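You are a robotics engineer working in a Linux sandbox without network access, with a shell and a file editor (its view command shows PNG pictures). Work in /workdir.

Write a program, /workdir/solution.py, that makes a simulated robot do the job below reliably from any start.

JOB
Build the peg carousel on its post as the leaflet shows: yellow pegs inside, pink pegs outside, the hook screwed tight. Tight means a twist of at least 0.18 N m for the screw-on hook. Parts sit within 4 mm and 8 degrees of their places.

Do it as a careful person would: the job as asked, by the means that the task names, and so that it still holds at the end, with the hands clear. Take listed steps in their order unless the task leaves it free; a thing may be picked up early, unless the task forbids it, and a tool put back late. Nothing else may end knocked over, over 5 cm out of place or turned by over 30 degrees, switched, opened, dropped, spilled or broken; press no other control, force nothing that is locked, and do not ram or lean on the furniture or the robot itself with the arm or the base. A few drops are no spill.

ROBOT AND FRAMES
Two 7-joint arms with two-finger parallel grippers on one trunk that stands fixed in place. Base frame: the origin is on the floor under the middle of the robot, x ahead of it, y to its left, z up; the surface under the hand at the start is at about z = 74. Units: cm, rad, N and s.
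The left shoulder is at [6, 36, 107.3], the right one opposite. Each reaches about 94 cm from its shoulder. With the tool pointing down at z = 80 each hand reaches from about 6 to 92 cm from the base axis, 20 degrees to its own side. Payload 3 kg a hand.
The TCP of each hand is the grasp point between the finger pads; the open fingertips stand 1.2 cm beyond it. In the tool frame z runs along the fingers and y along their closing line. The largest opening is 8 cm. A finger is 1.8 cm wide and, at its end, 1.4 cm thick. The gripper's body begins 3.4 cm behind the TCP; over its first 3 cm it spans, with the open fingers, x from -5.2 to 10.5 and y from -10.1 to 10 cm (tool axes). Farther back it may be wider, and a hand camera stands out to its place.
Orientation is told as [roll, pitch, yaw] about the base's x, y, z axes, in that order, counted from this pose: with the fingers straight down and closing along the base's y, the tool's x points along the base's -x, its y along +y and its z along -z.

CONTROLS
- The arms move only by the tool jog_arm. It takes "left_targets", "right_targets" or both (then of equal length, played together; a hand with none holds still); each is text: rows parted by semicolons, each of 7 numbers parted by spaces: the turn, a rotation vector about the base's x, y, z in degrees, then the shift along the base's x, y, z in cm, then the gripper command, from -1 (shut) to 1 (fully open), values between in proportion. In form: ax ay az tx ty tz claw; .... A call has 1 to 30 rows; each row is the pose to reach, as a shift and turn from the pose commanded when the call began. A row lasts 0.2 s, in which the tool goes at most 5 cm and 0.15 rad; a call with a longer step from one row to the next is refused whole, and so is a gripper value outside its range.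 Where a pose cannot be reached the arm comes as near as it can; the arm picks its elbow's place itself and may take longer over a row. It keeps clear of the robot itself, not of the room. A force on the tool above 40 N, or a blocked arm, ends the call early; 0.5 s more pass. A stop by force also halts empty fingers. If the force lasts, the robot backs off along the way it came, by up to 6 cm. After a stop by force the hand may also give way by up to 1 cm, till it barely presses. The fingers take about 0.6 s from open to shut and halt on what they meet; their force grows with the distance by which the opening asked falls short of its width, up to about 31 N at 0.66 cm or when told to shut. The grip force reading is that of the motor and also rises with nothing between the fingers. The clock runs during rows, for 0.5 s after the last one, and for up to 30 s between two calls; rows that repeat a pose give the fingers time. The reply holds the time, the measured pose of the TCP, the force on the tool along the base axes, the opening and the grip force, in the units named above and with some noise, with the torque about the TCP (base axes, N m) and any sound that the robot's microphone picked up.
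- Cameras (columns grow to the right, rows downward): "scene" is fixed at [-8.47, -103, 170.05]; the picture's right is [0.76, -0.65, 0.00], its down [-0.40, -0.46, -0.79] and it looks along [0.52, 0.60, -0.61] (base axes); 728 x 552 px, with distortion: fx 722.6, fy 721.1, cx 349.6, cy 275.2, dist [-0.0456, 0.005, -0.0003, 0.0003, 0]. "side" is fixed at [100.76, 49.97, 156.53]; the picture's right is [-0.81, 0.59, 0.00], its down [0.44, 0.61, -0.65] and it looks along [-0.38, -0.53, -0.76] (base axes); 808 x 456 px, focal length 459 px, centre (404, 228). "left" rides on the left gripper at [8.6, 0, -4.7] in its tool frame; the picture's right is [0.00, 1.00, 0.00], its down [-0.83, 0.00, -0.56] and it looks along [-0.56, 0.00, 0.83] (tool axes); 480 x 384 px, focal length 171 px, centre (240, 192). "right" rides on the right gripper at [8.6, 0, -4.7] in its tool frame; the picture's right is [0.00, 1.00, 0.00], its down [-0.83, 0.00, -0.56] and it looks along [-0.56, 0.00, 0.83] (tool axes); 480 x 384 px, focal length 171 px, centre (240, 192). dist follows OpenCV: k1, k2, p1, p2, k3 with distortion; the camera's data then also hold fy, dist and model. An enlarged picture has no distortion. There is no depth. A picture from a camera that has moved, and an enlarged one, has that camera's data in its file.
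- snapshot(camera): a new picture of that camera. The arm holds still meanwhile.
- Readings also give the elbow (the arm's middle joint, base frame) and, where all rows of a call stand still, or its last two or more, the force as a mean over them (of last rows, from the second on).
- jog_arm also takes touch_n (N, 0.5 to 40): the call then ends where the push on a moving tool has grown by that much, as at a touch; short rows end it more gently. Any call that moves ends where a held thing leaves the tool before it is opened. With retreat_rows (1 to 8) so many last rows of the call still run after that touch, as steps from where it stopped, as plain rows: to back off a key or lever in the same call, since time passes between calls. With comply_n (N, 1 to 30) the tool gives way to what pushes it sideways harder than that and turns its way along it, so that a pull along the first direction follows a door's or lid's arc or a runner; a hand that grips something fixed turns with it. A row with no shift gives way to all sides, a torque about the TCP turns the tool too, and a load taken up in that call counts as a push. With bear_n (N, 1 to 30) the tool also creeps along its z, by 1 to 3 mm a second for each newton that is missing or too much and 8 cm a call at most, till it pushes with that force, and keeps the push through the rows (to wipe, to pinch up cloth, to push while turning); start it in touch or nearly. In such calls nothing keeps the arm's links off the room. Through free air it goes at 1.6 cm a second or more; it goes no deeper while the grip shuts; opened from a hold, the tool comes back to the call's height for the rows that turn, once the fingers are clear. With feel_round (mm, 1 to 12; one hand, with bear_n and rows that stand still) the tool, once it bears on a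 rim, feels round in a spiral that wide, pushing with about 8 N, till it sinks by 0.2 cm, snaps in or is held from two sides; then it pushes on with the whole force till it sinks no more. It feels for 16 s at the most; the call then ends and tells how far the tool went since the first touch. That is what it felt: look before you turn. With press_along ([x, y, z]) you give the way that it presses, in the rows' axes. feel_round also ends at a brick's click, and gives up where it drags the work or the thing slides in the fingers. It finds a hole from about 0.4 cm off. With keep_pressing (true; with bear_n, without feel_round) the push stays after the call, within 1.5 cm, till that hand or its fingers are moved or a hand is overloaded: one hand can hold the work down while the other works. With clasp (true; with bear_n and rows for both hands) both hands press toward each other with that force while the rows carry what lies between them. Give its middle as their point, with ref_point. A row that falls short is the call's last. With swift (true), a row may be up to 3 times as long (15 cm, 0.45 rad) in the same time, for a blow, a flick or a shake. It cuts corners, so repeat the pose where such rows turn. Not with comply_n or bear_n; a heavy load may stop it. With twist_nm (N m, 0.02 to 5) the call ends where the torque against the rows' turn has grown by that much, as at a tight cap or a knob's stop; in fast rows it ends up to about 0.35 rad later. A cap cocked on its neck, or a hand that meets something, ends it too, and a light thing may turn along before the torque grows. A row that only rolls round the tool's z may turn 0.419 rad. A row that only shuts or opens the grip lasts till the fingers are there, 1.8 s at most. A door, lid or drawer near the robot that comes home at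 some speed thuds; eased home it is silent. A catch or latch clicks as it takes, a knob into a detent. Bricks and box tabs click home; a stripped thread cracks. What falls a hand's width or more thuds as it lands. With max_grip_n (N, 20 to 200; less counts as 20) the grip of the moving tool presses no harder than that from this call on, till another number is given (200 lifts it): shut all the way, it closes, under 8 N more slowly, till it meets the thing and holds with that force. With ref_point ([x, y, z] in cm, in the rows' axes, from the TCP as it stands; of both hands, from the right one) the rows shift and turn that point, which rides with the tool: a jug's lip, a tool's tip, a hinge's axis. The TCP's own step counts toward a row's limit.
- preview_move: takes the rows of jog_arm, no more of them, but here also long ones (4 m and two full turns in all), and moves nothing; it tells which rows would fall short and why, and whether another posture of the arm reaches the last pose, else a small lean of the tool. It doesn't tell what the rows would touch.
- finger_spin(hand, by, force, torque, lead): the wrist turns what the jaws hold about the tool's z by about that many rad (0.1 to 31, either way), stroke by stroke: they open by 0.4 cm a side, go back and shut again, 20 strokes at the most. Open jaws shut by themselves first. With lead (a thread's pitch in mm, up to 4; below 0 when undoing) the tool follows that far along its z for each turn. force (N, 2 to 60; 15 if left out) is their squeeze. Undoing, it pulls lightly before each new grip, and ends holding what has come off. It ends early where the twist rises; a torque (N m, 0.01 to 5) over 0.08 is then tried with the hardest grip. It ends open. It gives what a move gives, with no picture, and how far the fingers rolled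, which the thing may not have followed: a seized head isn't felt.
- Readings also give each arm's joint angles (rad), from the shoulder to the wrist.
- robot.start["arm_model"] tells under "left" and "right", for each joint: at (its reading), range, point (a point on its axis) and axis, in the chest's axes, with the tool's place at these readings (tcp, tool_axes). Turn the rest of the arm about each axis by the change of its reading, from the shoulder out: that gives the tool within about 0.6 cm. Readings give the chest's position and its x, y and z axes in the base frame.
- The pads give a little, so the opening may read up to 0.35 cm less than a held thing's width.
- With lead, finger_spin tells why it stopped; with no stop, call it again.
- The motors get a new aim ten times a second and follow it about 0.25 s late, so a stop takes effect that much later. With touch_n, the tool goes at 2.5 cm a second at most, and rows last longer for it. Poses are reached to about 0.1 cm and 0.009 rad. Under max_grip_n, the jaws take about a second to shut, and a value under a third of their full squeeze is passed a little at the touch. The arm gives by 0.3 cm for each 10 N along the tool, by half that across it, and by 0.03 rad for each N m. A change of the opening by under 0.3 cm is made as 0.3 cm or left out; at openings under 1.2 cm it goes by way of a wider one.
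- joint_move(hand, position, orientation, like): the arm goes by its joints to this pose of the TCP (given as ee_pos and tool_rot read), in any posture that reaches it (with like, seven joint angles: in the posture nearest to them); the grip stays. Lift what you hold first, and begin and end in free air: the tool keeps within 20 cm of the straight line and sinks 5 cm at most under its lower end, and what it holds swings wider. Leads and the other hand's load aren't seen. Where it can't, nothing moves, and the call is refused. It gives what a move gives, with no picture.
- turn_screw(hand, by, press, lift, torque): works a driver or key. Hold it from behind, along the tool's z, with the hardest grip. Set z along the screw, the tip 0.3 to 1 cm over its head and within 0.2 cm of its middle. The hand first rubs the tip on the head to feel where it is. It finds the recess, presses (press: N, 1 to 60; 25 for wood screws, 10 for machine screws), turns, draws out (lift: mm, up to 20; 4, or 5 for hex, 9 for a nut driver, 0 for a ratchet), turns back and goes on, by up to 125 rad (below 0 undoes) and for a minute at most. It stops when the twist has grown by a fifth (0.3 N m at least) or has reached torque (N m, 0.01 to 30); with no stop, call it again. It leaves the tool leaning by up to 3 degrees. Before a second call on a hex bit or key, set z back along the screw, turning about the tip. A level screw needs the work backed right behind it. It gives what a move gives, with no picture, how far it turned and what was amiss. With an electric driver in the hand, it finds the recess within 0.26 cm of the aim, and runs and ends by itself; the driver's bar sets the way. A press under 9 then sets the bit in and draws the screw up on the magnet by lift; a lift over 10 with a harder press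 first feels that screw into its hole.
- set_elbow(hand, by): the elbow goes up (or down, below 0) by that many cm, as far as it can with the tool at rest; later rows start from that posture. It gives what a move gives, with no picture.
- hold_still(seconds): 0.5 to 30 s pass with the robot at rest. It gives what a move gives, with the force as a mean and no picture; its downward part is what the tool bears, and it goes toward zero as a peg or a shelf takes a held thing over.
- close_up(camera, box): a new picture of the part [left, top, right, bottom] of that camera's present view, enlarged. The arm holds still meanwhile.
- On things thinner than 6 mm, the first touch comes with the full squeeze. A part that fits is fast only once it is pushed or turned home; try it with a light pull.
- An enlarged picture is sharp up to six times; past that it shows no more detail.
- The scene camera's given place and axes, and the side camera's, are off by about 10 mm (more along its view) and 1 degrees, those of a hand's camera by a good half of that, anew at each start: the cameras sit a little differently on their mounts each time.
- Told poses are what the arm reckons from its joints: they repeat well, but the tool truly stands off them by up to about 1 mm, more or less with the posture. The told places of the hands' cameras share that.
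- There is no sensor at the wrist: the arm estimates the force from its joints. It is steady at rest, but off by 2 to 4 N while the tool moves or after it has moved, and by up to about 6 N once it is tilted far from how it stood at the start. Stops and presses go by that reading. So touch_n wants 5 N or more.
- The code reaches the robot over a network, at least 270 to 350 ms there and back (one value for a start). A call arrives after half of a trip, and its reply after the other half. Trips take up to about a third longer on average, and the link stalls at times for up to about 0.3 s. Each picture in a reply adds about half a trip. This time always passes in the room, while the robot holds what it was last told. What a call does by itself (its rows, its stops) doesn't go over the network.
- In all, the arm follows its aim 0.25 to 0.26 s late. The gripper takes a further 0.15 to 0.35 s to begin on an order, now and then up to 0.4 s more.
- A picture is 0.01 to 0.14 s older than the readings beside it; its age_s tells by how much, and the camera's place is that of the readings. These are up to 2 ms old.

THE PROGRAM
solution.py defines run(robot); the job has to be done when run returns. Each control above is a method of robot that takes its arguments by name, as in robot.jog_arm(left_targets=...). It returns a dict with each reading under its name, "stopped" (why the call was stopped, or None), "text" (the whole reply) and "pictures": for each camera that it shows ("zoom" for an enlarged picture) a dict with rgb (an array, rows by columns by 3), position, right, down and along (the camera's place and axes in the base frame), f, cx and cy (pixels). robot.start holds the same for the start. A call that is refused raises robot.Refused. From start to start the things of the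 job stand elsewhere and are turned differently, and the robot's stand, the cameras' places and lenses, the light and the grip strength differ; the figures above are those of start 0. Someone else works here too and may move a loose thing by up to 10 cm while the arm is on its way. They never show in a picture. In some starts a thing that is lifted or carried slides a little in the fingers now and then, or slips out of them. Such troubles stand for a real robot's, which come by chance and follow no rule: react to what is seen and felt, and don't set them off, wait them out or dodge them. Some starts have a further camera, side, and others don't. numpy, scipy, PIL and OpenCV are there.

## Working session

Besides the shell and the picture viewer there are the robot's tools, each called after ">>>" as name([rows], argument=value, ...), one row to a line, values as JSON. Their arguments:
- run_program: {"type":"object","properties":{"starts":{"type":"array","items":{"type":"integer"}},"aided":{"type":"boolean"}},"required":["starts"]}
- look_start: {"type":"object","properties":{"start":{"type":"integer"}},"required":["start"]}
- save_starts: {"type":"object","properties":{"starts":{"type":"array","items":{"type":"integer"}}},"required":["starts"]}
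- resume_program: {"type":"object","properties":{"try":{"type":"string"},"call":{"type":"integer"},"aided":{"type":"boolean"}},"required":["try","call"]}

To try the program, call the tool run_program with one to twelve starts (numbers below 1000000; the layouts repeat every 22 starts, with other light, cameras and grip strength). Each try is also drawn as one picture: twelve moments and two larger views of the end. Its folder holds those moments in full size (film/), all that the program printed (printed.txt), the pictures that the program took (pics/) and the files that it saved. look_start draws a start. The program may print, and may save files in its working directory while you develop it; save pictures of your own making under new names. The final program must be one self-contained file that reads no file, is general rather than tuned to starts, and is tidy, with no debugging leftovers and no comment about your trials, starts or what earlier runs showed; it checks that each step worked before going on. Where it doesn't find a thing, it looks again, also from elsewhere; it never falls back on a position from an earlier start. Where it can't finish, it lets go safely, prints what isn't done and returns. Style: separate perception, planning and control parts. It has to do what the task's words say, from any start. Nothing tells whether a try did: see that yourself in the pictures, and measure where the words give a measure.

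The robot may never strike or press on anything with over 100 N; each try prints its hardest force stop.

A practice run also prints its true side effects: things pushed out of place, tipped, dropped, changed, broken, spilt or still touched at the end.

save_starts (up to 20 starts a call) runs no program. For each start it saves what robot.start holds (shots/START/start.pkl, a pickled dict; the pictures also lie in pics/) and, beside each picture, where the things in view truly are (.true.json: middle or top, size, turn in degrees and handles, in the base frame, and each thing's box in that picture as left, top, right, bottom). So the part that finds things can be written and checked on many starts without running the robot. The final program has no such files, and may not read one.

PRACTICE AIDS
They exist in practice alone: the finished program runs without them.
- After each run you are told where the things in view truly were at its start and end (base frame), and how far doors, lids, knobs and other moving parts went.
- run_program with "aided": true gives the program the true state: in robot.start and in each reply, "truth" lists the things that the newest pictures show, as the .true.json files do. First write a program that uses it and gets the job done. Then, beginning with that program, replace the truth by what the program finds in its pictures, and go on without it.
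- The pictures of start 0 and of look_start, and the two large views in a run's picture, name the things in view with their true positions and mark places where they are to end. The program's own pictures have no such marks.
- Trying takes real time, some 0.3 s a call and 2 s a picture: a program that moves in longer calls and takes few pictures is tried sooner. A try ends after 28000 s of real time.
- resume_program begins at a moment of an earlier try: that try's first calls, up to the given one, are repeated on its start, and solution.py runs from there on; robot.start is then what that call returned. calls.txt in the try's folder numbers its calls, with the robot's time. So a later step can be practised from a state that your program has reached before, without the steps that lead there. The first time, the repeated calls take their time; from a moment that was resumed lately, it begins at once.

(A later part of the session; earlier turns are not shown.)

```bash
cd /workdir; ls; wc -l src/*.py dev/*.py; cat /tmp/psA.txt | tail -20; ps aux | grep python | head
```

```text
backup
data
dev
pics
runs
shots
solution.py
src
start0
   284 src/a_geometry.py
    85 src/b_shapes.py
   369 src/c_fit.py
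   336 src/d_find.py
   166 src/e_kinematics.py
   165 src/f_room.py
   678 src/g_plan.py
   134 src/h_control.py
   346 src/i_skills.py
   122 src/j_job.py
     7 dev/ends.py
     5 dev/head.py
    49 dev/lib0.py
    24 dev/m2.py
    26 dev/m3.py
    99 dev/measure.py
    14 dev/mont.py
    57 dev/plansim.py
     3 dev/refresh.py
    12 dev/survey_solution.py
     9 dev/t.py
    74 dev/trace.py
    15 dev/tri.py
    17 dev/why.py
   119 dev/x.py
  3215 total
3 undone [] picks 31 downs 11 overs 14 pushes 1 unreach 0 real 121 []
agent    21945  0.0  0.0   4320  2612 ?        S    10:18   0:00 grep python
```

```bash
cd /workdir; cat src/a_geometry.py src/b_shapes.py
```

```text
import itertools
from dataclasses import dataclass, field
from functools import cached_property, lru_cache

import cv2
import numpy as np
from scipy.linalg import block_diag
from scipy.optimize import least_squares
from scipy.spatial import cKDTree
from scipy.spatial.transform import Rotation

# ======================================================================================================================
# Geometry: poses are 4 x 4 matrices in the base frame; lengths are in cm and angles in rad.
# ======================================================================================================================

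X, Y, Z = np.eye(3)
FINGERS_DOWN = np.diag([-1.0, 1.0, -1.0])
HANDS = ("left", "right")
OTHER = {"left": "right", "right": "left"}


def unit(v):
    v = np.asarray(v, float)
    return v / (np.linalg.norm(v, axis=-1, keepdims=True) + 1e-12)


def rot(vector):
    return Rotation.from_rotvec(vector).as_matrix()


def rotvec(matrix):
    return Rotation.from_matrix(matrix).as_rotvec()


def pose(position=(0, 0, 0), axes=None):
    out = np.eye(4)
    out[:3, 3] = position
    if axes is not None:
        out[:3, :3] = axes
    return out


def turn(vector):
    return pose(axes=rot(vector))


def inverse(t):
    return pose(-t[:3, 3] @ t[:3, :3], t[:3, :3].T)


def apply(t, points):
    return np.asarray(points, float) @ t[:3, :3].T + t[:3, 3]


def shifted(t, by):
    return pose(t[:3, 3] + by, t[:3, :3])


def frame(z, x_hint):
    """Axes with the given z, and with x as near to the hint as can be."""
    z = unit(z)
    y = unit(np.cross(z, x_hint))
    return np.column_stack([np.cross(y, z), y, z])


def spun(at, like):
    """The pose turned about its own z till it is as much like another as can be."""
    return pose(at[:3, 3], frame(at[:3, 2], like[:3, 0]))


def heading(angle):
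    return np.array([np.cos(angle), np.sin(angle), 0.0])


def yaw_of(t):
    return np.arctan2(t[1, 0], t[0, 0])


def downward(position, yaw=0.0, pitch=0.0):
    """A tool pose with the fingers down; a pitch above 0 lifts the camera's side."""
    return pose(position, rot(Z * yaw) @ rot(Y * pitch) @ FINGERS_DOWN)


def angle_between(a, b):
    return np.arccos(np.clip(unit(a) @ unit(b), -1, 1))


def gap(a, b):
    """Distance and angle between two poses."""
    return np.linalg.norm(a[:3, 3] - b[:3, 3]), np.linalg.norm(rotvec(a[:3, :3] @ b[:3, :3].T))


def steps_through(poses, step, swing):
    """The way through some poses in straight pieces of at most `step` cm and `swing` rad, without the first pose."""
    path = []
    for a, b in zip(poses, poses[1:]):
        far, angle = gap(a, b)
        count = int(max(1, np.ceil(far / step), np.ceil(angle / swing)))
        path += [blend(a, b, (k + 1) / count) for k in range(count)]


def evenly(path, start, step, swing):
    """Those poses of a close-set path that lie just under `step` cm or `swing` rad apart, and its last."""
    kept = [start]
    for before, at in zip(path, path[1:]):
        far, angle = gap(kept[-1], at)
        if far > step or angle > swing:
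            kept.append(before)
    return [*kept[1:], path[-1]]


def blend(a, b, share):
    axes = rot(share * rotvec(b[:3, :3] @ a[:3, :3].T)) @ a[:3, :3]
    return pose(a[:3, 3] + share * (b[:3, 3] - a[:3, 3]), axes)


def all_round(count, share=1.0):
    return np.arange(count) * 2 * np.pi * share / count


def polygon(sides):
    angles = all_round(sides)
    return np.column_stack([np.cos(angles), np.sin(angles)])


def pieces(length, spacing):
    """Fractions that mark the middles of equal pieces of a line."""
    count = max(1, int(round(length / spacing)))
    return (np.arange(count) + 0.5) / count


def thinned(points, spacing):
    return points[np.unique(np.round(points / spacing), axis=0, return_index=True)[1]]


def spread_out(points, count):
    """Some of the points, each as far from those before it as can be."""
    distance, chosen = np.linalg.norm(points - points.mean(0), axis=1), []
    for k in range(count):
        chosen.append(points[distance.argmax()])
        distance = np.minimum(distance if k else np.inf, np.linalg.norm(points - chosen[-1], axis=1))
    return np.array(chosen)


class Solid:
    """A convex body: one outline, scaled at each level (z, scale in x, scale in y), and then put at a pose."""

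    def __init__(self, outline, levels, at=None):
        at = np.eye(4) if at is None else at
        self.rings = apply(at, [[(x * sx, y * sy, z) for x, y in outline] for z, sx, sy in levels])
        across = np.roll(self.rings, -1, axis=1) - self.rings
        self.sides = unit(np.cross(across[:-1] + across[1:], self.rings[1:] - self.rings[:-1]))
        self.axis = at[:3, 2]
        self.smooth = len(outline) > 6
        normals = np.vstack([self.sides.reshape(-1, 3), -self.axis, self.axis])
        corners = np.vstack([self.rings[:-1].reshape(-1, 3), self.rings[0, 0], self.rings[-1, 0]])
        self.planes = np.column_stack([normals, -(normals * corners).sum(1)])

    def edges(self):
        """Each edge as its two ends, the normals of its two faces, and whether it is a crease."""
        levels, count = self.rings.shape[:2]
        for i, j in itertools.product(range(levels), range(count)):
            below = self.sides[i - 1, j] if i else -self.axis
            above = self.sides[i, j] if i < levels - 1 else self.axis
            yield self.rings[i, j], self.rings[i, (j + 1) % count], below, above, below @ above < 0.9
            if i < levels - 1:
                yield self.rings[i, j], self.rings[i + 1, j], self.sides[i, j - 1], above, not self.smooth

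    def skin(self, spacing):
        """Points all over the surface."""
        middles = self.rings.mean(axis=1, keepdims=True).repeat(self.rings.shape[1], axis=1)
        rings = [middles[0], *self.rings, middles[-1]]
        points = []
        for low, high in zip(rings, rings[1:]):
            for share in np.linspace(0, 1, 2 + int(np.linalg.norm(high - low, axis=1).max() / spacing)):
                ring = low + share * (high - low)
                across = np.roll(ring, -1, axis=0) - ring
                count = 1 + int(np.linalg.norm(across, axis=1).max() / spacing)
                points += [ring + across * k / count for k in range(count)]
        return np.vstack(points)


SQUARE = np.array([(1, -1), (1, 1), (-1, 1), (-1, -1)])


def box(xs, ys, zs, at=None):
    half = (xs[1] - xs[0]) / 2, (ys[1] - ys[0]) / 2
    middle = pose((np.mean(xs), np.mean(ys), 0))
    return Solid(SQUARE, [(zs[0], *half), (zs[1], *half)], middle if at is None else at @ middle)


def lathe(profile, sides=24, at=None):
    """A round body from its (z, radius) profile."""
    return Solid(polygon(sides), [(z, r, r) for z, r in profile], at)


def rod(a, b, radius, sides=10):
    a, b = np.asarray(a, float), np.asarray(b, float)
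    return lathe([(0, radius), (np.linalg.norm(b - a), radius)], sides, pose(a, frame(b - a, (0.02, 1, 0.01))))


def rim(outline, x, y, z):
    """The edge of a hole in a face that looks up."""
    return np.column_stack([outline + (x, y), np.full(len(outline), z)])


class Shape:
    """A thing as convex solids plus the rims of its holes, with what is needed to find it in a picture."""

    def __init__(self, solids, rims=(), spacing=0.25, soft=(), rolls=False):
        self.solids, self.rims, self.rolls = [*solids, *soft], rims, rolls
        edges = [edge for solid in solids for edge in solid.edges()]
        edges += [(*edge[:4], False) for solid in soft for edge in solid.edges()
                  if abs(unit(edge[1] - edge[0]) @ solid.axis) > 0.5]
        edges += [(a, b, Z, Z, True) for line in rims for a, b in zip(line, np.roll(line, -1, axis=0))]
        rows = [(a + share * (b - a), unit(b - a), n1, n2, [crease, np.linalg.norm(b - a) / len(shares), 0])
                for a, b, n1, n2, crease in edges
                for shares in [pieces(np.linalg.norm(b - a), spacing)] for share in shares]
        self.points, self.tangents, self.normal1, self.normal2, extra = np.array(rows).transpose(1, 0, 2)
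        self.crease, self.length = extra[:, 0] > 0, extra[:, 1]
        self.planes = np.vstack([solid.planes for solid in self.solids])
        self.starts = np.cumsum([0] + [len(solid.planes) for solid in self.solids[:-1]])
        self.corners = np.vstack([solid.rings.reshape(-1, 3) for solid in self.solids])
        self.middle = (self.corners.min(0) + self.corners.max(0)) / 2
        self.radius = np.linalg.norm(self.corners - self.middle, axis=1).max()
        self.spacing = spacing

    @cached_property
    def skin(self):
        """Points spread evenly over the outer surface."""
        points = np.vstack([solid.skin(self.spacing * 1.2) for solid in self.solids])
        return thinned(points[self.distance(points) > -0.05], self.spacing * 1.2)

    @cached_property
    def rough_skin(self):
        return thinned(self.skin, 0.9)

    @cached_property
    def core(self):
        """A few dozen points a little under the surface, spread as widely as can be."""
        points = np.vstack([solid.skin(self.spacing) for solid in self.solids])
        middles = np.vstack([np.tile(solid.rings.mean((0, 1)), (len(solid.skin(self.spacing)), 1)) for solid in self.solids])
        points = points + np.clip(0.5 * (middles - points), -0.2, 0.2)
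        for line in self.rims:
            reach = np.linalg.norm(line - line.mean(0), axis=1).max() + 0.2
            points = points[np.linalg.norm((points - line.mean(0))[:, :2], axis=1) > reach]
        return spread_out(points, 48)

    def distance(self, points):
        """How far points lie outside the shape (a little short near its edges); below 0 inside."""
        return np.maximum.reduceat(points @ self.planes[:, :3].T + self.planes[:, 3], self.starts, axis=1).min(1)

    def hides(self, eye, points, shrink=0.02, beyond=1.0):
        """Whether the shape cuts the line from the eye to each point (or on, to `beyond` times as far)."""
        rays = points - eye
        to_middle = self.middle - eye
        near = np.linalg.norm(np.cross(unit(rays), to_middle), axis=1) < self.radius + 0.1 - min(shrink, 0)
        out = np.zeros(len(points), bool)
        if near.any():
            start = self.planes[:, :3] @ eye + self.planes[:, 3] + shrink
            slope = rays[near] @ self.planes[:, :3].T
            slope[np.abs(slope) < 1e-9] = 1e-9
            cut = -start / slope
            enter = np.maximum.reduceat(np.where(slope < 0, cut, 0), self.starts, axis=1)
            leave = np.minimum.reduceat(np.where(slope > 0, cut, beyond), self.starts, axis=1)
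            out[near] = (np.maximum(enter, 0) < np.minimum(leave, beyond)).any(1)
        return out

    def visible_edges(self, eye):
        """Indices of the edge points seen from the eye, and whether each lies on the contour against the background."""
        sight = eye - self.points
        front1, front2 = (sight * self.normal1).sum(1) > 0, (sight * self.normal2).sum(1) > 0
        index = np.flatnonzero((front1 != front2) | (front1 & front2 & self.crease))
        index = index[~self.hides(eye, self.points[index])]
        outward = self.outward(index, eye)
        contour = (front1 != front2)[index] & ~self.hides(eye, self.points[index] + 0.06 * outward, 0.0, 9.0)
        return index, outward, contour

    def outward(self, index, eye):
        """Directions across the edges and across the line of sight that point away from the body."""
        across = unit(np.cross(self.tangents[index], self.points[index] - eye))
        away = (across * (self.normal1[index] + self.normal2[index])).sum(1)
        return across * np.where(away < 0, -1, 1)[:, None]


# ======================================================================================================================
# The things of the job, as measured. Each frame has its z up where the thing sits in the finished carousel.
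# ======================================================================================================================

ARM_THICKNESS, ARM_WIDTH, ARM_END, ARM_SOCKET_TOP = 1.2, 2.7, 12.5, 2.8
ARM_HOLES = {"yellow": 5.3, "pink": 10.8}
HUB_DECK, HUB_PIN_RADIUS, HUB_PIN_TOP, HUB_SHOULDER, HUB_TOP = 2.9, 3.5, 5.6, 5.7, 7.4
PEG_LENGTH, PEG_HEAD, PEG_HEAD_RADIUS, PEG_SHANK_END = 6.9, 1.3, 1.1, 2.9
HOOK_RING_MIDDLE, HOOK_RING_RADIUS, HOOK_WIRE, HOOK_CAUGHT, HOOK_PITCH = 5.4, 1.7, 0.42, 6.5, 0.25
POST_PLATE, POST_SHOULDER, SPIGOT_LENGTH = 1.0, 8.6, 2.15
RACK_HALF, RACK_TOP, RACK_PITCH, PEG_IN_RACK = (9.5, 7.0), 6.45, 5.0, 1.4
RACK_HOLES = [(i * RACK_PITCH, j * RACK_PITCH, RACK_TOP) for i in (-1.5, -0.5, 0.5, 1.5) for j in (-1, 0, 1)]
LEAFLET_WIDTH, LEAFLET_HEIGHT, LEAFLET_LEAN = 42.0, 29.7, 0.47

ARM = Shape([box((1.025, ARM_END), (-ARM_WIDTH / 2, ARM_WIDTH / 2), (0, ARM_THICKNESS)),
             box((-1.025, 1.025), (-0.93, 0.93), (0, ARM_SOCKET_TOP))],
            [rim(SQUARE * (0.625, 0.525), 0, 0, ARM_SOCKET_TOP),
             *(rim(polygon(20) * 0.88, x, 0, ARM_THICKNESS) for x in ARM_HOLES.values())])

HUB = Shape([lathe([(0, 1.85), (2.4, 1.85)]), lathe([(2.4, 5.1), (HUB_DECK, 5.1)], 48),
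             lathe([(HUB_DECK, 1.2), (HUB_SHOULDER, 1.2)]), lathe([(HUB_SHOULDER, 0.8), (7.1, 0.8), (HUB_TOP, 0.6)]),
             *(Solid(SQUARE, [(HUB_DECK, 0.6, 0.5), (5.33, 0.6, 0.5), (HUB_PIN_TOP, 0.45, 0.35)],
                     turn(Z * k * np.pi / 3) @ pose((HUB_PIN_RADIUS, 0, 0))) for k in range(6))])

PEG = Shape([lathe([(-PEG_HEAD, PEG_HEAD_RADIUS), (-0.2, PEG_HEAD_RADIUS), (0, 0.88)]),
             lathe([(-PEG_SHANK_END, 0.78), (-PEG_HEAD, 0.78)]),
             Solid(SQUARE, [(-PEG_LENGTH, 0.3, 0.42), (-6.1, 0.59, 0.42), (-PEG_SHANK_END, 0.59, 0.42)])], rolls=True)


def hook_shape():
    bend = np.linspace(-1.39, 3.25, 11)
    path = [(0, 0, 2.4), (0, 0, 3.5),
            *((HOOK_RING_RADIUS * np.cos(a), 0, HOOK_RING_MIDDLE + HOOK_RING_RADIUS * np.sin(a)) for a in bend)]
    return Shape([lathe([(0, 2.9), (0.5, 2.9)], 40), lathe([(0.5, 1.5), (2.2, 1.5), (2.4, 1.3)])],
                 soft=[rod(a, b, HOOK_WIRE) for a, b in zip(path, path[1:])], rolls=True)


HOOK = hook_shape()
PLATE = box((-4, 4), (-4, 4), (0, POST_PLATE))
COLUMN = [lathe([(POST_PLATE, 1.6), (POST_SHOULDER, 1.6)]),
          lathe([(POST_SHOULDER, 0.92), (POST_SHOULDER + SPIGOT_LENGTH - 0.28, 0.92), (POST_SHOULDER + SPIGOT_LENGTH, 0.7)], 6)]
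POST = Shape([PLATE, box((-1.2, 1.2), (-6.2, 6.2), (0, 0.22)), *COLUMN])


def rack_shape():
    (a, b), board, floor, wall = RACK_HALF, 0.7, 0.55, 0.8
    return Shape([box((-a, a), (-b, b), (RACK_TOP - board, RACK_TOP)), box((-a, a), (-b, b), (0, floor)),
                  box((-a, wall - a), (-b, b), (floor, RACK_TOP - board)),
                  box((a - wall, a), (-b, b), (floor, RACK_TOP - board))],
                 [rim(polygon(16) * 0.86, *hole) for hole in RACK_HOLES], 0.4)


RACK = rack_shape()
LEAFLET = Shape([box((0, 0.2), (-LEAFLET_WIDTH / 2, LEAFLET_WIDTH / 2), (0, LEAFLET_HEIGHT), turn(Y * LEAFLET_LEAN))],
                spacing=0.8)

# The gripper, in its tool frame.
FINGER_REACH, FINGER_HALF_WIDTH, MAX_OPENING = 1.2, 0.9, 8.0
CAMERA_MOUNT = pose((8.6, 0, -4.7), frame((-0.56, 0, 0.83), Y))
PALM_SOLIDS = [Solid(SQUARE, [(-12.4, 3.2, 10.3), (-9.0, 3.2, 10.3), (-3.4, 1.9, 10.2)]),
               box((-5.25, -2.0), (-1.6, 1.6), (-8.1, -4.45)),
               lathe([(-25.0, 4.7), (-10.6, 4.7)], 10),
               box((-3.8, 3.8), (-9.7, 0), (-15.6, -11.0))]
CAMERA_SOLIDS = [box((-1.45, 1.45), (-1.45, 1.45), (-3.0, -0.3), CAMERA_MOUNT), rod((3, 0, -9.3), (8.5, 0, -7.2), 0.7, 6)]


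def finger_solid(opening, side):
    outline = np.array([(1, 0), (1, 1), (-1, 1), (-1, 0)])
    levels = [(-3.4, 1.08, 2.56), (-2.15, 1.05, 2.56), (FINGER_REACH, FINGER_HALF_WIDTH, 1.42)]
    return Solid(outline, levels, turn(Z * np.pi * (side < 0)) @ pose((0, opening / 2, 0)))


FINGER = Shape([finger_solid(0, 1)])
GRIPPER_BODY = Shape(PALM_SOLIDS + CAMERA_SOLIDS, spacing=0.7)


@lru_cache(None)
def _gripper_shape(opening, with_camera):
    return Shape([finger_solid(opening, 1), finger_solid(opening, -1), *PALM_SOLIDS, *CAMERA_SOLIDS * with_camera], spacing=0.6)


def gripper_shape(opening, with_camera=True):
    return _gripper_shape(round(float(opening), 1), with_camera)
```

```bash
cd /workdir; cat src/c_fit.py
```

```text
# ======================================================================================================================
# Perception, part 1: pictures, and the fitting of known shapes to their edges
# ======================================================================================================================

VIVID = ("blue", "pink", "yellow")


def ramp(values, low, high):
    return np.clip((values - low) / (high - low), 0, 1)


def sample(image, pixels):
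    """The image at these (column, row) places; the first pixel spans 0 to 1."""
    flat = (pixels.reshape(-1, 2) - 0.5).astype(np.float32)
    count = len(flat)
    flat = np.vstack([flat, np.zeros((-count % 256 + 256, 2), np.float32)]).reshape(-1, 256, 2)
    values = cv2.remap(image, flat, None, cv2.INTER_LINEAR, borderMode=cv2.BORDER_REPLICATE)
    return values.reshape(-1, *image.shape[2:])[:count].reshape(pixels.shape[:-1] + image.shape[2:])


@dataclass
class Camera:
    """What has been learnt about a camera: how it truly sits on its mount, and its colour for the grey table."""
    correction: np.ndarray = field(default_factory=lambda: np.eye(4))
    grey: np.ndarray = field(default_factory=lambda: np.full(3, 55.0))


class View:
    """One picture with its camera's place, and the robot's own parts that may hide things in it."""

    def __init__(self, picture, camera, blockers=()):
        axes = Rotation.from_matrix(np.column_stack([picture["right"], picture["down"], picture["along"]]))
        self.told = pose(picture["position"], axes.as_matrix())
        self.camera, self.blockers = camera, list(blockers)
        self.rgb = picture["rgb"]
        self.f, self.centre = float(picture["f"]), np.array([picture["cx"], picture["cy"]], float)
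        self.size = np.array(self.rgb.shape[1::-1])
        self._cache = {}

    @property
    def at(self):
        return self.told @ self.camera.correction

    @property
    def eye(self):
        return self.at[:3, 3]

    def project(self, points):
        local = apply(inverse(self.at), points)
        depth = local[..., 2]
        return local[..., :2] / np.maximum(depth, 0.5)[..., None] * self.f + self.centre, depth

    def frames(self, points, margin=2):
        pixels, depth = self.project(points)
        return (depth > 1) & ((pixels > margin) & (pixels < self.size - margin)).all(-1)

    def blocked(self, points, things=(), grow=0.1):
        """Whether the robot or one of these things lies between the camera and each point."""
        out, eye, things = np.zeros(len(points), bool), self.eye, (*self.blockers, *things)
        if len(points) and things:
            middles = np.array([thing.middle for thing in things]) - eye
            off_line = (middles ** 2).sum(1) - np.maximum(unit(points - eye) @ middles.T, 0).max(0) ** 2
            for thing in itertools.compress(things, off_line < np.array([thing.shape.radius + 0.3 for thing in things]) ** 2):
                back = inverse(thing.at)
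                out |= thing.shape.hides(apply(back, eye), apply(back, points), -grow, 0.99)
        return out

    def look_up(self, image, poses, points, layers=0):
        """The image's value at each point for each pose; the image has a border that stands for all beyond it."""
        local = (inverse(self.at) @ poses)[:, :3].astype(np.float32)
        x, y, z = (local[:, i, :3] @ points.T.astype(np.float32) + local[:, i, 3:] for i in range(3))
        scale = np.float32(self.f) / np.maximum(z, 0.5)
        columns = (x * scale + np.float32(self.centre[0] + 1)).clip(0, self.size[0] + 1).astype(np.int32)
        rows = (y * scale + np.float32(self.centre[1] + 1)).clip(0, self.size[1] + 1).astype(np.int32)
        return image.reshape(-1, *image.shape[-2:])[layers, rows, columns]

    def sharpness(self, height):
        """For each pixel, a weight that grows with the detail in which it shows a level plane."""
        columns, rows = ((np.arange(count) + 0.5 - middle) / self.f for count, middle in zip(self.size, self.centre))
        sink = -(self.at[2, 0] * columns + self.at[2, 1] * rows[:, None] + self.at[2, 2])
        per_cm = self.f * np.maximum(sink, 0) / (self.eye[2] - height) / np.sqrt(1 + columns ** 2 + rows[:, None] ** 2)
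        return (np.minimum(per_cm, 12) ** 2 / 25).astype(np.float32)

    def cover(self, things, grow=0):
        """The pixels that these things take up, widened by some pixels."""
        mask = np.zeros(self.rgb.shape[:2], np.uint8)
        for thing in things:
            for solid in thing.shape.solids:
                pixels, depth = self.project(apply(thing.at, solid.rings.reshape(-1, 3)))
                if (depth > 0.5).sum() > 2:
                    hull = cv2.convexHull((pixels[depth > 0] - 0.5).clip(-4000, 4000).astype(np.float32))
                    cv2.fillConvexPoly(mask, np.round(hull * 4).astype(np.int32), 1, shift=2)
        return cv2.dilate(mask, np.ones((2 * grow + 1,) * 2, np.uint8)) > 0

    def edge_maps(self, slack):
        """For each of eight directions, from 0 to 1, whether an edge runs across it within `slack` pixels."""
        if ("edges", slack) not in self._cache:
            image = self.blurred(1.4 if slack > 2 else 0.7)
            level = np.linalg.norm(image, axis=2) + 40
            across, down = (cv2.Sobel(image, cv2.CV_32F, k, 1 - k, scale=0.25) for k in (1, 0))
            xx, xy, yy = ((a * b).sum(2) for a, b in ((across, across), (across, down), (down, down)))
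            strength = ramp(np.sqrt(np.sqrt(xx + yy) / level), 0.12, 0.3)
            disc = cv2.getStructuringElement(cv2.MORPH_ELLIPSE, (2 * slack + 1,) * 2)
            maps = []
            for c, s in polygon(16)[:8].astype(np.float32):
                aligned = ramp((c * c * xx + 2 * c * s * xy + s * s * yy) / (xx + yy + 1e-6), 0.7, 0.92)
                maps.append(np.pad(cv2.dilate(cv2.blur(strength * aligned, (3, 3)), disc), 1, constant_values=0.3))
            self._cache["edges", slack] = np.array(maps, np.float32)
        return self._cache["edges", slack]

    def forget_workings(self):
        self._cache.clear()

    def blurred(self, sigma):
        if sigma not in self._cache:
            self._cache[sigma] = cv2.GaussianBlur(self.rgb.astype(np.float32), (0, 0), sigma)
        return self._cache[sigma]

    def colour(self, name):
        """For each pixel, from 0 to 1, how well it shows the named colour."""
        if name not in self._cache:
            rgb = self.blurred(0.7) / self.camera.grey.astype(np.float32)
            total = rgb.sum(2) + 0.08
            red, green, blue = (rgb[..., i] / total for i in range(3))
            tint = np.maximum(np.abs(red - blue), np.abs(red - green))
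            self._cache[name] = {
                "blue": lambda: ramp(blue - red, 0.08, 0.2),
                "pink": lambda: ramp(red - green, 0.06, 0.15) * ramp(blue - green, -0.05, 0.0),
                "yellow": lambda: ramp(green - blue, 0.16, 0.25),
                "wood": lambda: ramp(red - blue, 0.09, 0.15) * ramp(green - blue, 0.2, 0.16) * ramp(green - blue, 0.02, 0.06),
                "white": lambda: ramp(tint, 0.13, 0.08) * ramp(total / 3 / self.table_shade(total / 3, tint), 1.3, 1.75),
                "grey": lambda: ramp(tint, 0.11, 0.07) * ramp(total / 3, 1.9, 1.6) * ramp(total / 3, 0.2, 0.3),
            }[name]().astype(np.float32)
        return self._cache[name]

    @staticmethod
    def table_shade(brightness, tint):
        """How bright the table is in this picture, which may lie in the robot's shadow."""
        neutral = brightness[(tint < 0.08) & (brightness > 0.25) & (brightness < 1.6)]
        return np.percentile(neutral, 50) if neutral.size > 500 else 1.0


@dataclass(eq=False)
class Thing:
    kind: str
    shape: Shape
    at: np.ndarray
    colour: str = None
    views: list = field(default_factory=list)
    state: str = "loose"
    lay_at: list = field(default_factory=list)

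    @property
    def middle(self):
        return apply(self.at, self.shape.middle)

    def moved(self, at):
        return Thing(self.kind, self.shape, at, self.colour)

    def skin(self):
        return apply(self.at, self.shape.skin)

    def distance(self, points):
        return self.shape.distance(apply(inverse(self.at), points))


@dataclass
class Edges:
    """Edge points of a thing, and how far (cm, along `across`) the picture shows each edge from there."""
    index: np.ndarray
    points: np.ndarray
    across: np.ndarray
    offset: np.ndarray
    weight: np.ndarray
    length: np.ndarray
    pixel: np.ndarray


def edges_in_view(thing, view, others):
    """The thing's edge points that the picture should show: their indices, places, ways outward and contour flags."""
    index, across, contour = thing.shape.visible_edges(apply(inverse(thing.at), view.eye))
    points, across = apply(thing.at, thing.shape.points[index]), across @ thing.at[:3, :3].T
    keep = view.frames(points, 4)
    keep[keep] = ~view.blocked(points[keep], others)
    return index[keep], points[keep], across[keep], contour[keep]


def measure_edges(thing, view, reach, others=()):
    """Looks for each visible edge of the thing in the picture, up to `reach` cm to either side."""
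    shape = thing.shape
    index, points, across, contour = edges_in_view(thing, view, others)
    if len(index) < 5:
        return None
    tangents = shape.tangents[index] @ thing.at[:3, :3].T
    pixels = view.project(points)[0]
    along = (view.project(points + 0.01 * tangents)[0] - pixels) / 0.01
    outward = (view.project(points + 0.01 * across)[0] - pixels) / 0.01
    normal = unit(along)[:, ::-1] * (1, -1)
    scale = (normal * outward).sum(1)
    normal, scale = normal * np.sign(scale)[:, None], np.abs(scale) + 1e-6
    span = np.maximum(reach * scale, 2.5)
    steps = np.linspace(-1, 1, 25) * span[:, None]
    stride = span / 12
    sigma = 0.7 * 2 ** int(np.clip(np.round(np.log2(np.median(stride) / 0.7)), 0, 3))
    line = pixels[:, None] + steps[..., None] * normal[:, None]
    aside = (along * shape.length[index, None] / 3)[:, None]
    half = (np.maximum(stride, 1.0)[:, None] * normal)[:, None]
    image = view.blurred(sigma)
    outer = sum(sample(image, line + half + k * aside) for k in (-1, 0, 1)) / 3
    inner = sum(sample(image, line - half + k * aside) for k in (-1, 0, 1)) / 3
    change = np.linalg.norm(outer - inner, axis=2)
    strength = change / (np.linalg.norm(outer + inner, axis=2) / 2 + 40)
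    merit = np.sqrt(strength)
    if thing.colour in VIVID:
        mask = view.colour(thing.colour)
        within, without = sample(mask, line - 1.7 * half), sample(mask, line + 1.7 * half)
        merit = merit * np.where(contour[:, None], 0.25 + 1.2 * np.maximum(within - without, 0),
                                 0.3 + 0.7 * np.maximum(within, without))
    peak = np.zeros(change.shape, bool)
    peak[:, 1:-1] = (change[:, 1:-1] >= change[:, :-2]) & (change[:, 1:-1] > change[:, 2:])
    best = np.argmax(peak * merit * np.exp(-1.2 * np.linspace(-1, 1, 25) ** 2), axis=1).clip(1, 23)
    rows = np.arange(len(best))
    before, top, after = (change[rows, best + k] for k in (-1, 0, 1))
    fine = np.clip(0.5 * (before - after) / np.minimum(before - 2 * top + after, -1e-6), -0.5, 0.5)
    weight = peak[rows, best] * ramp(merit[rows, best], 0.13, 0.36)
    seen_length = shape.length[index] * np.linalg.norm(along, axis=1) / scale
    return Edges(index, points, across, (steps[rows, best] + fine * stride) / scale, weight, seen_length.clip(0, 1), 1 / scale)


def twisted(at, step, about):
    """The pose after a small shift and a small turn round a point."""
    return pose(about + step[:3]) @ turn(step[3:]) @ pose(-about) @ at


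def leeway(shifts, turns, axes=np.eye(3)):
    """How far a fit may move a thing along and about some axes, as a covariance."""
    both = np.kron(np.eye(2), axes)
    return both @ np.diag(np.square([*shifts, *turns])) @ both.T


STANDING = leeway((1, 1, 0.01), (0.001, 0.001, 0.3))
LYING = leeway((1, 1, 0.05), (0.015, 0.015, 0.3))
PROPPED = leeway((1, 1, 0.15), (0.04, 0.04, 0.3))
LEANING = leeway((1, 1, 1), (0.3, 0.3, 0.3))
CARRYING = leeway((0.3, 0.3, 0.03), (0.004, 0.004, 0.06))
SETTLING = leeway((0.3, 0.3, 0.3), (0.05, 0.05, 0.1))
MOUNT_LEEWAY = leeway((0.5, 0.5, 0.6), (0.012, 0.012, 0.012))


def edge_weights(edges, reach):
    noise = 0.012 + 0.4 * edges.pixel
    band = np.maximum(0.6 * reach, 2.5 * noise)
    return edges.weight * edges.length / noise ** 2 / (1 + (2 * edges.offset / band) ** 2) ** 2


def fit(things, views, leeways, reaches, others=(), cameras=()):
    """Moves the things till their edges lie on those in the views (or in their own); `cameras` are fitted too."""
    count = len(things)
    first = [thing.at.copy() for thing in things]
    spreads = [room + np.outer(*[np.r_[0, 0, 0, thing.at[:3, 2]]] * 2) * thing.shape.rolls for thing, room in zip(things, leeways)]
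    belief = np.linalg.inv(block_diag(*spreads, *[MOUNT_LEEWAY] * len(cameras)))
    slot = {id(camera): count + k for k, camera in enumerate(cameras)}
    for reach in np.repeat(reaches, 2):
        drift = [np.r_[thing.middle - apply(at, thing.shape.middle), rotvec(thing.at[:3, :3] @ at[:3, :3].T)]
                 for thing, at in zip(things, first)]
        drift += [np.r_[camera.correction[:3, 3], rotvec(camera.correction[:3, :3])] for camera in cameras]
        normal, pull = belief.copy(), -belief @ np.concatenate(drift)
        for k, thing, view in ((k, thing, view) for k, thing in enumerate(things) for view in views or thing.views):
            edges = measure_edges(thing, view, reach, [other for other in (*things, *others) if other is not thing])
            if edges is None:
                continue
            slope = np.zeros((len(edges.points), len(pull)))
            slope[:, 6 * k:6 * k + 6] = np.hstack([edges.across, np.cross(edges.points - thing.middle, edges.across)])
            if id(view.camera) in slot:
                axes, at = view.at[:3, :3], 6 * slot[id(view.camera)]
                slope[:, at:at + 6] = -np.hstack([edges.across @ axes, np.cross(edges.points - view.eye, edges.across) @ axes])
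            weights = edge_weights(edges, reach)
            normal += slope.T @ (slope * weights[:, None])
            pull += slope.T @ (weights * edges.offset)
        steps = np.linalg.solve(normal, pull).reshape(-1, 6)
        for thing, step in zip(things, steps):
            thing.at = twisted(thing.at, step, thing.middle)
        for camera, step in zip(cameras, steps[count:]):
            camera.correction = camera.correction @ pose(step[:3], rot(step[3:]))


def edge_agreement(thing, views, others=(), within=0.06):
    """The share of the thing's visible edges that the pictures show where they should be."""
    found = total = 0.0
    for view in views:
        edges = measure_edges(thing, view, 0.15, others)
        if edges is not None:
            found += (edges.length * np.minimum(2 * edges.weight, 1) * (np.abs(edges.offset) < within + edges.pixel)).sum()
            total += edges.length.sum()
    return found / total if total > 3 else 0.0


def edge_scores(thing, view, poses, slack, others):
    """For many poses near the thing's own, roughly how many of its edges the picture shows within `slack` cm."""
    index, points, _, _ = edges_in_view(thing, view, others)
    if len(index) < 5:
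        return np.zeros(len(poses))
    some = np.argsort(thing.shape.length[index].cumsum() % 1)[:160]
    index, points = index[some], points[some]
    along = view.project(points + 0.01 * thing.shape.tangents[index] @ thing.at[:3, :3].T)[0] - view.project(points)[0]
    layers = np.round(np.arctan2(along[:, 0], -along[:, 1]) * 8 / np.pi).astype(int) % 8
    maps = view.edge_maps(int(np.clip(round(slack * view.f / np.linalg.norm(thing.middle - view.eye)), 0, 8)))
    weights = thing.shape.length[index] / thing.shape.length[index].sum()
    return view.look_up(maps, poses, thing.shape.points[index], layers) @ weights


def poses_round(at, pivot, shift, angle, step, lever):
    """A grid of poses: shifted in the plane of the pivot's x and y, and turned about its z."""
    shifts = step * np.arange(-round(shift / step), round(shift / step) + 1)
    angles = step / lever * np.arange(-round(angle * lever / step), round(angle * lever / step) + 1)
    moves = np.array([turn(Z * a) for a in angles]).repeat(len(shifts) ** 2, axis=0)
    moves[:, :2, 3] = np.tile(list(itertools.product(shifts, shifts)), (len(angles), 1))
    return pivot @ moves @ (inverse(pivot) @ at)


def distinct(poses, scores, shape, apart, count):
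    """Indices of the best poses that differ from each other by more than `apart` cm."""
    order = np.argsort(-scores)[:2000]
    marks = np.einsum("nij,mj->nmi", poses[order, :3, :3], shape.core[:4]) + poses[order, None, :3, 3]
    chosen = []
    while len(order) and len(chosen) < count:
        chosen.append(order[0])
        other = np.linalg.norm(marks - marks[0], axis=2).max(1) > apart
        order, marks = order[other], marks[other]
    return chosen


def locate(thing, views, shift, angle, room, others=(), pivot=None, rolls=()):
    """Searches round the thing's pose (level, or in a pivot's plane), fits it, and tells how well its edges agree."""
    pivot = pose(thing.middle) if pivot is None else pivot
    step = max(0.14, shift / 9)
    poses = poses_round(thing.at, pivot, shift, angle, step, 0.7 * thing.shape.radius)
    scores = np.mean([edge_scores(thing, view, poses, 0.6 * step, others) for view in views], axis=0)
    if thing.colour in VIVID:
        scores += np.mean([view.look_up(np.pad(view.colour(thing.colour), 1, mode="edge"), poses, thing.shape.core).mean(1)
                           for view in views], axis=0)
    starts = [thing.at, *poses[distinct(poses, scores, thing.shape, 2.5 * step, 3)]]
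    tries = [thing.moved(at) for at in (*starts, *(starts[1] @ turn(Z * roll) for roll in rolls))]
    for trial in tries:
        fit([trial], views, [room], (1.8 * step, 0.15, 0.1), others)
    agreements = np.array([edge_agreement(trial, views, others) for trial in tries])
    best = np.argmax(agreements - 0.02 * np.array([gap(trial.at, thing.at)[0] for trial in tries]))
    thing.at = tries[best].at
    return agreements[best]


def reconcile(sightings, cameras):
    """Moves standing things and the cameras on their mounts till they agree with (thing, view, pose seen there)."""
    things = list(dict.fromkeys(thing for thing, _, _ in sightings))
    first = [thing.at for thing in things]
    pixels = [view.project(apply(at, thing.shape.core[:6]))[0] for thing, view, at in sightings]

    def misses(values):
        mounts, moves = values[:6 * len(cameras)].reshape(-1, 6), values[6 * len(cameras):].reshape(-1, 3)
        for camera, mount in zip(cameras, mounts * np.sqrt(MOUNT_LEEWAY.diagonal())):
            camera.correction = pose(mount[:3], rot(mount[3:]))
        for thing, at, (x, y, angle) in zip(things, first, moves):
            thing.at = pose((x, y, 0)) @ at @ turn(0.1 * angle * at[2, :3])
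        seen = [view.project(apply(thing.at, thing.shape.core[:6]))[0] for thing, view, _ in sightings]
        return np.r_[np.ravel(np.subtract(seen, pixels)) * np.repeat([170 / view.f for _, view, _ in sightings], 12), mounts.ravel() / 2]

    misses(least_squares(misses, np.zeros(6 * len(cameras) + 3 * len(things)), loss="soft_l1", max_nfev=15).x)
```

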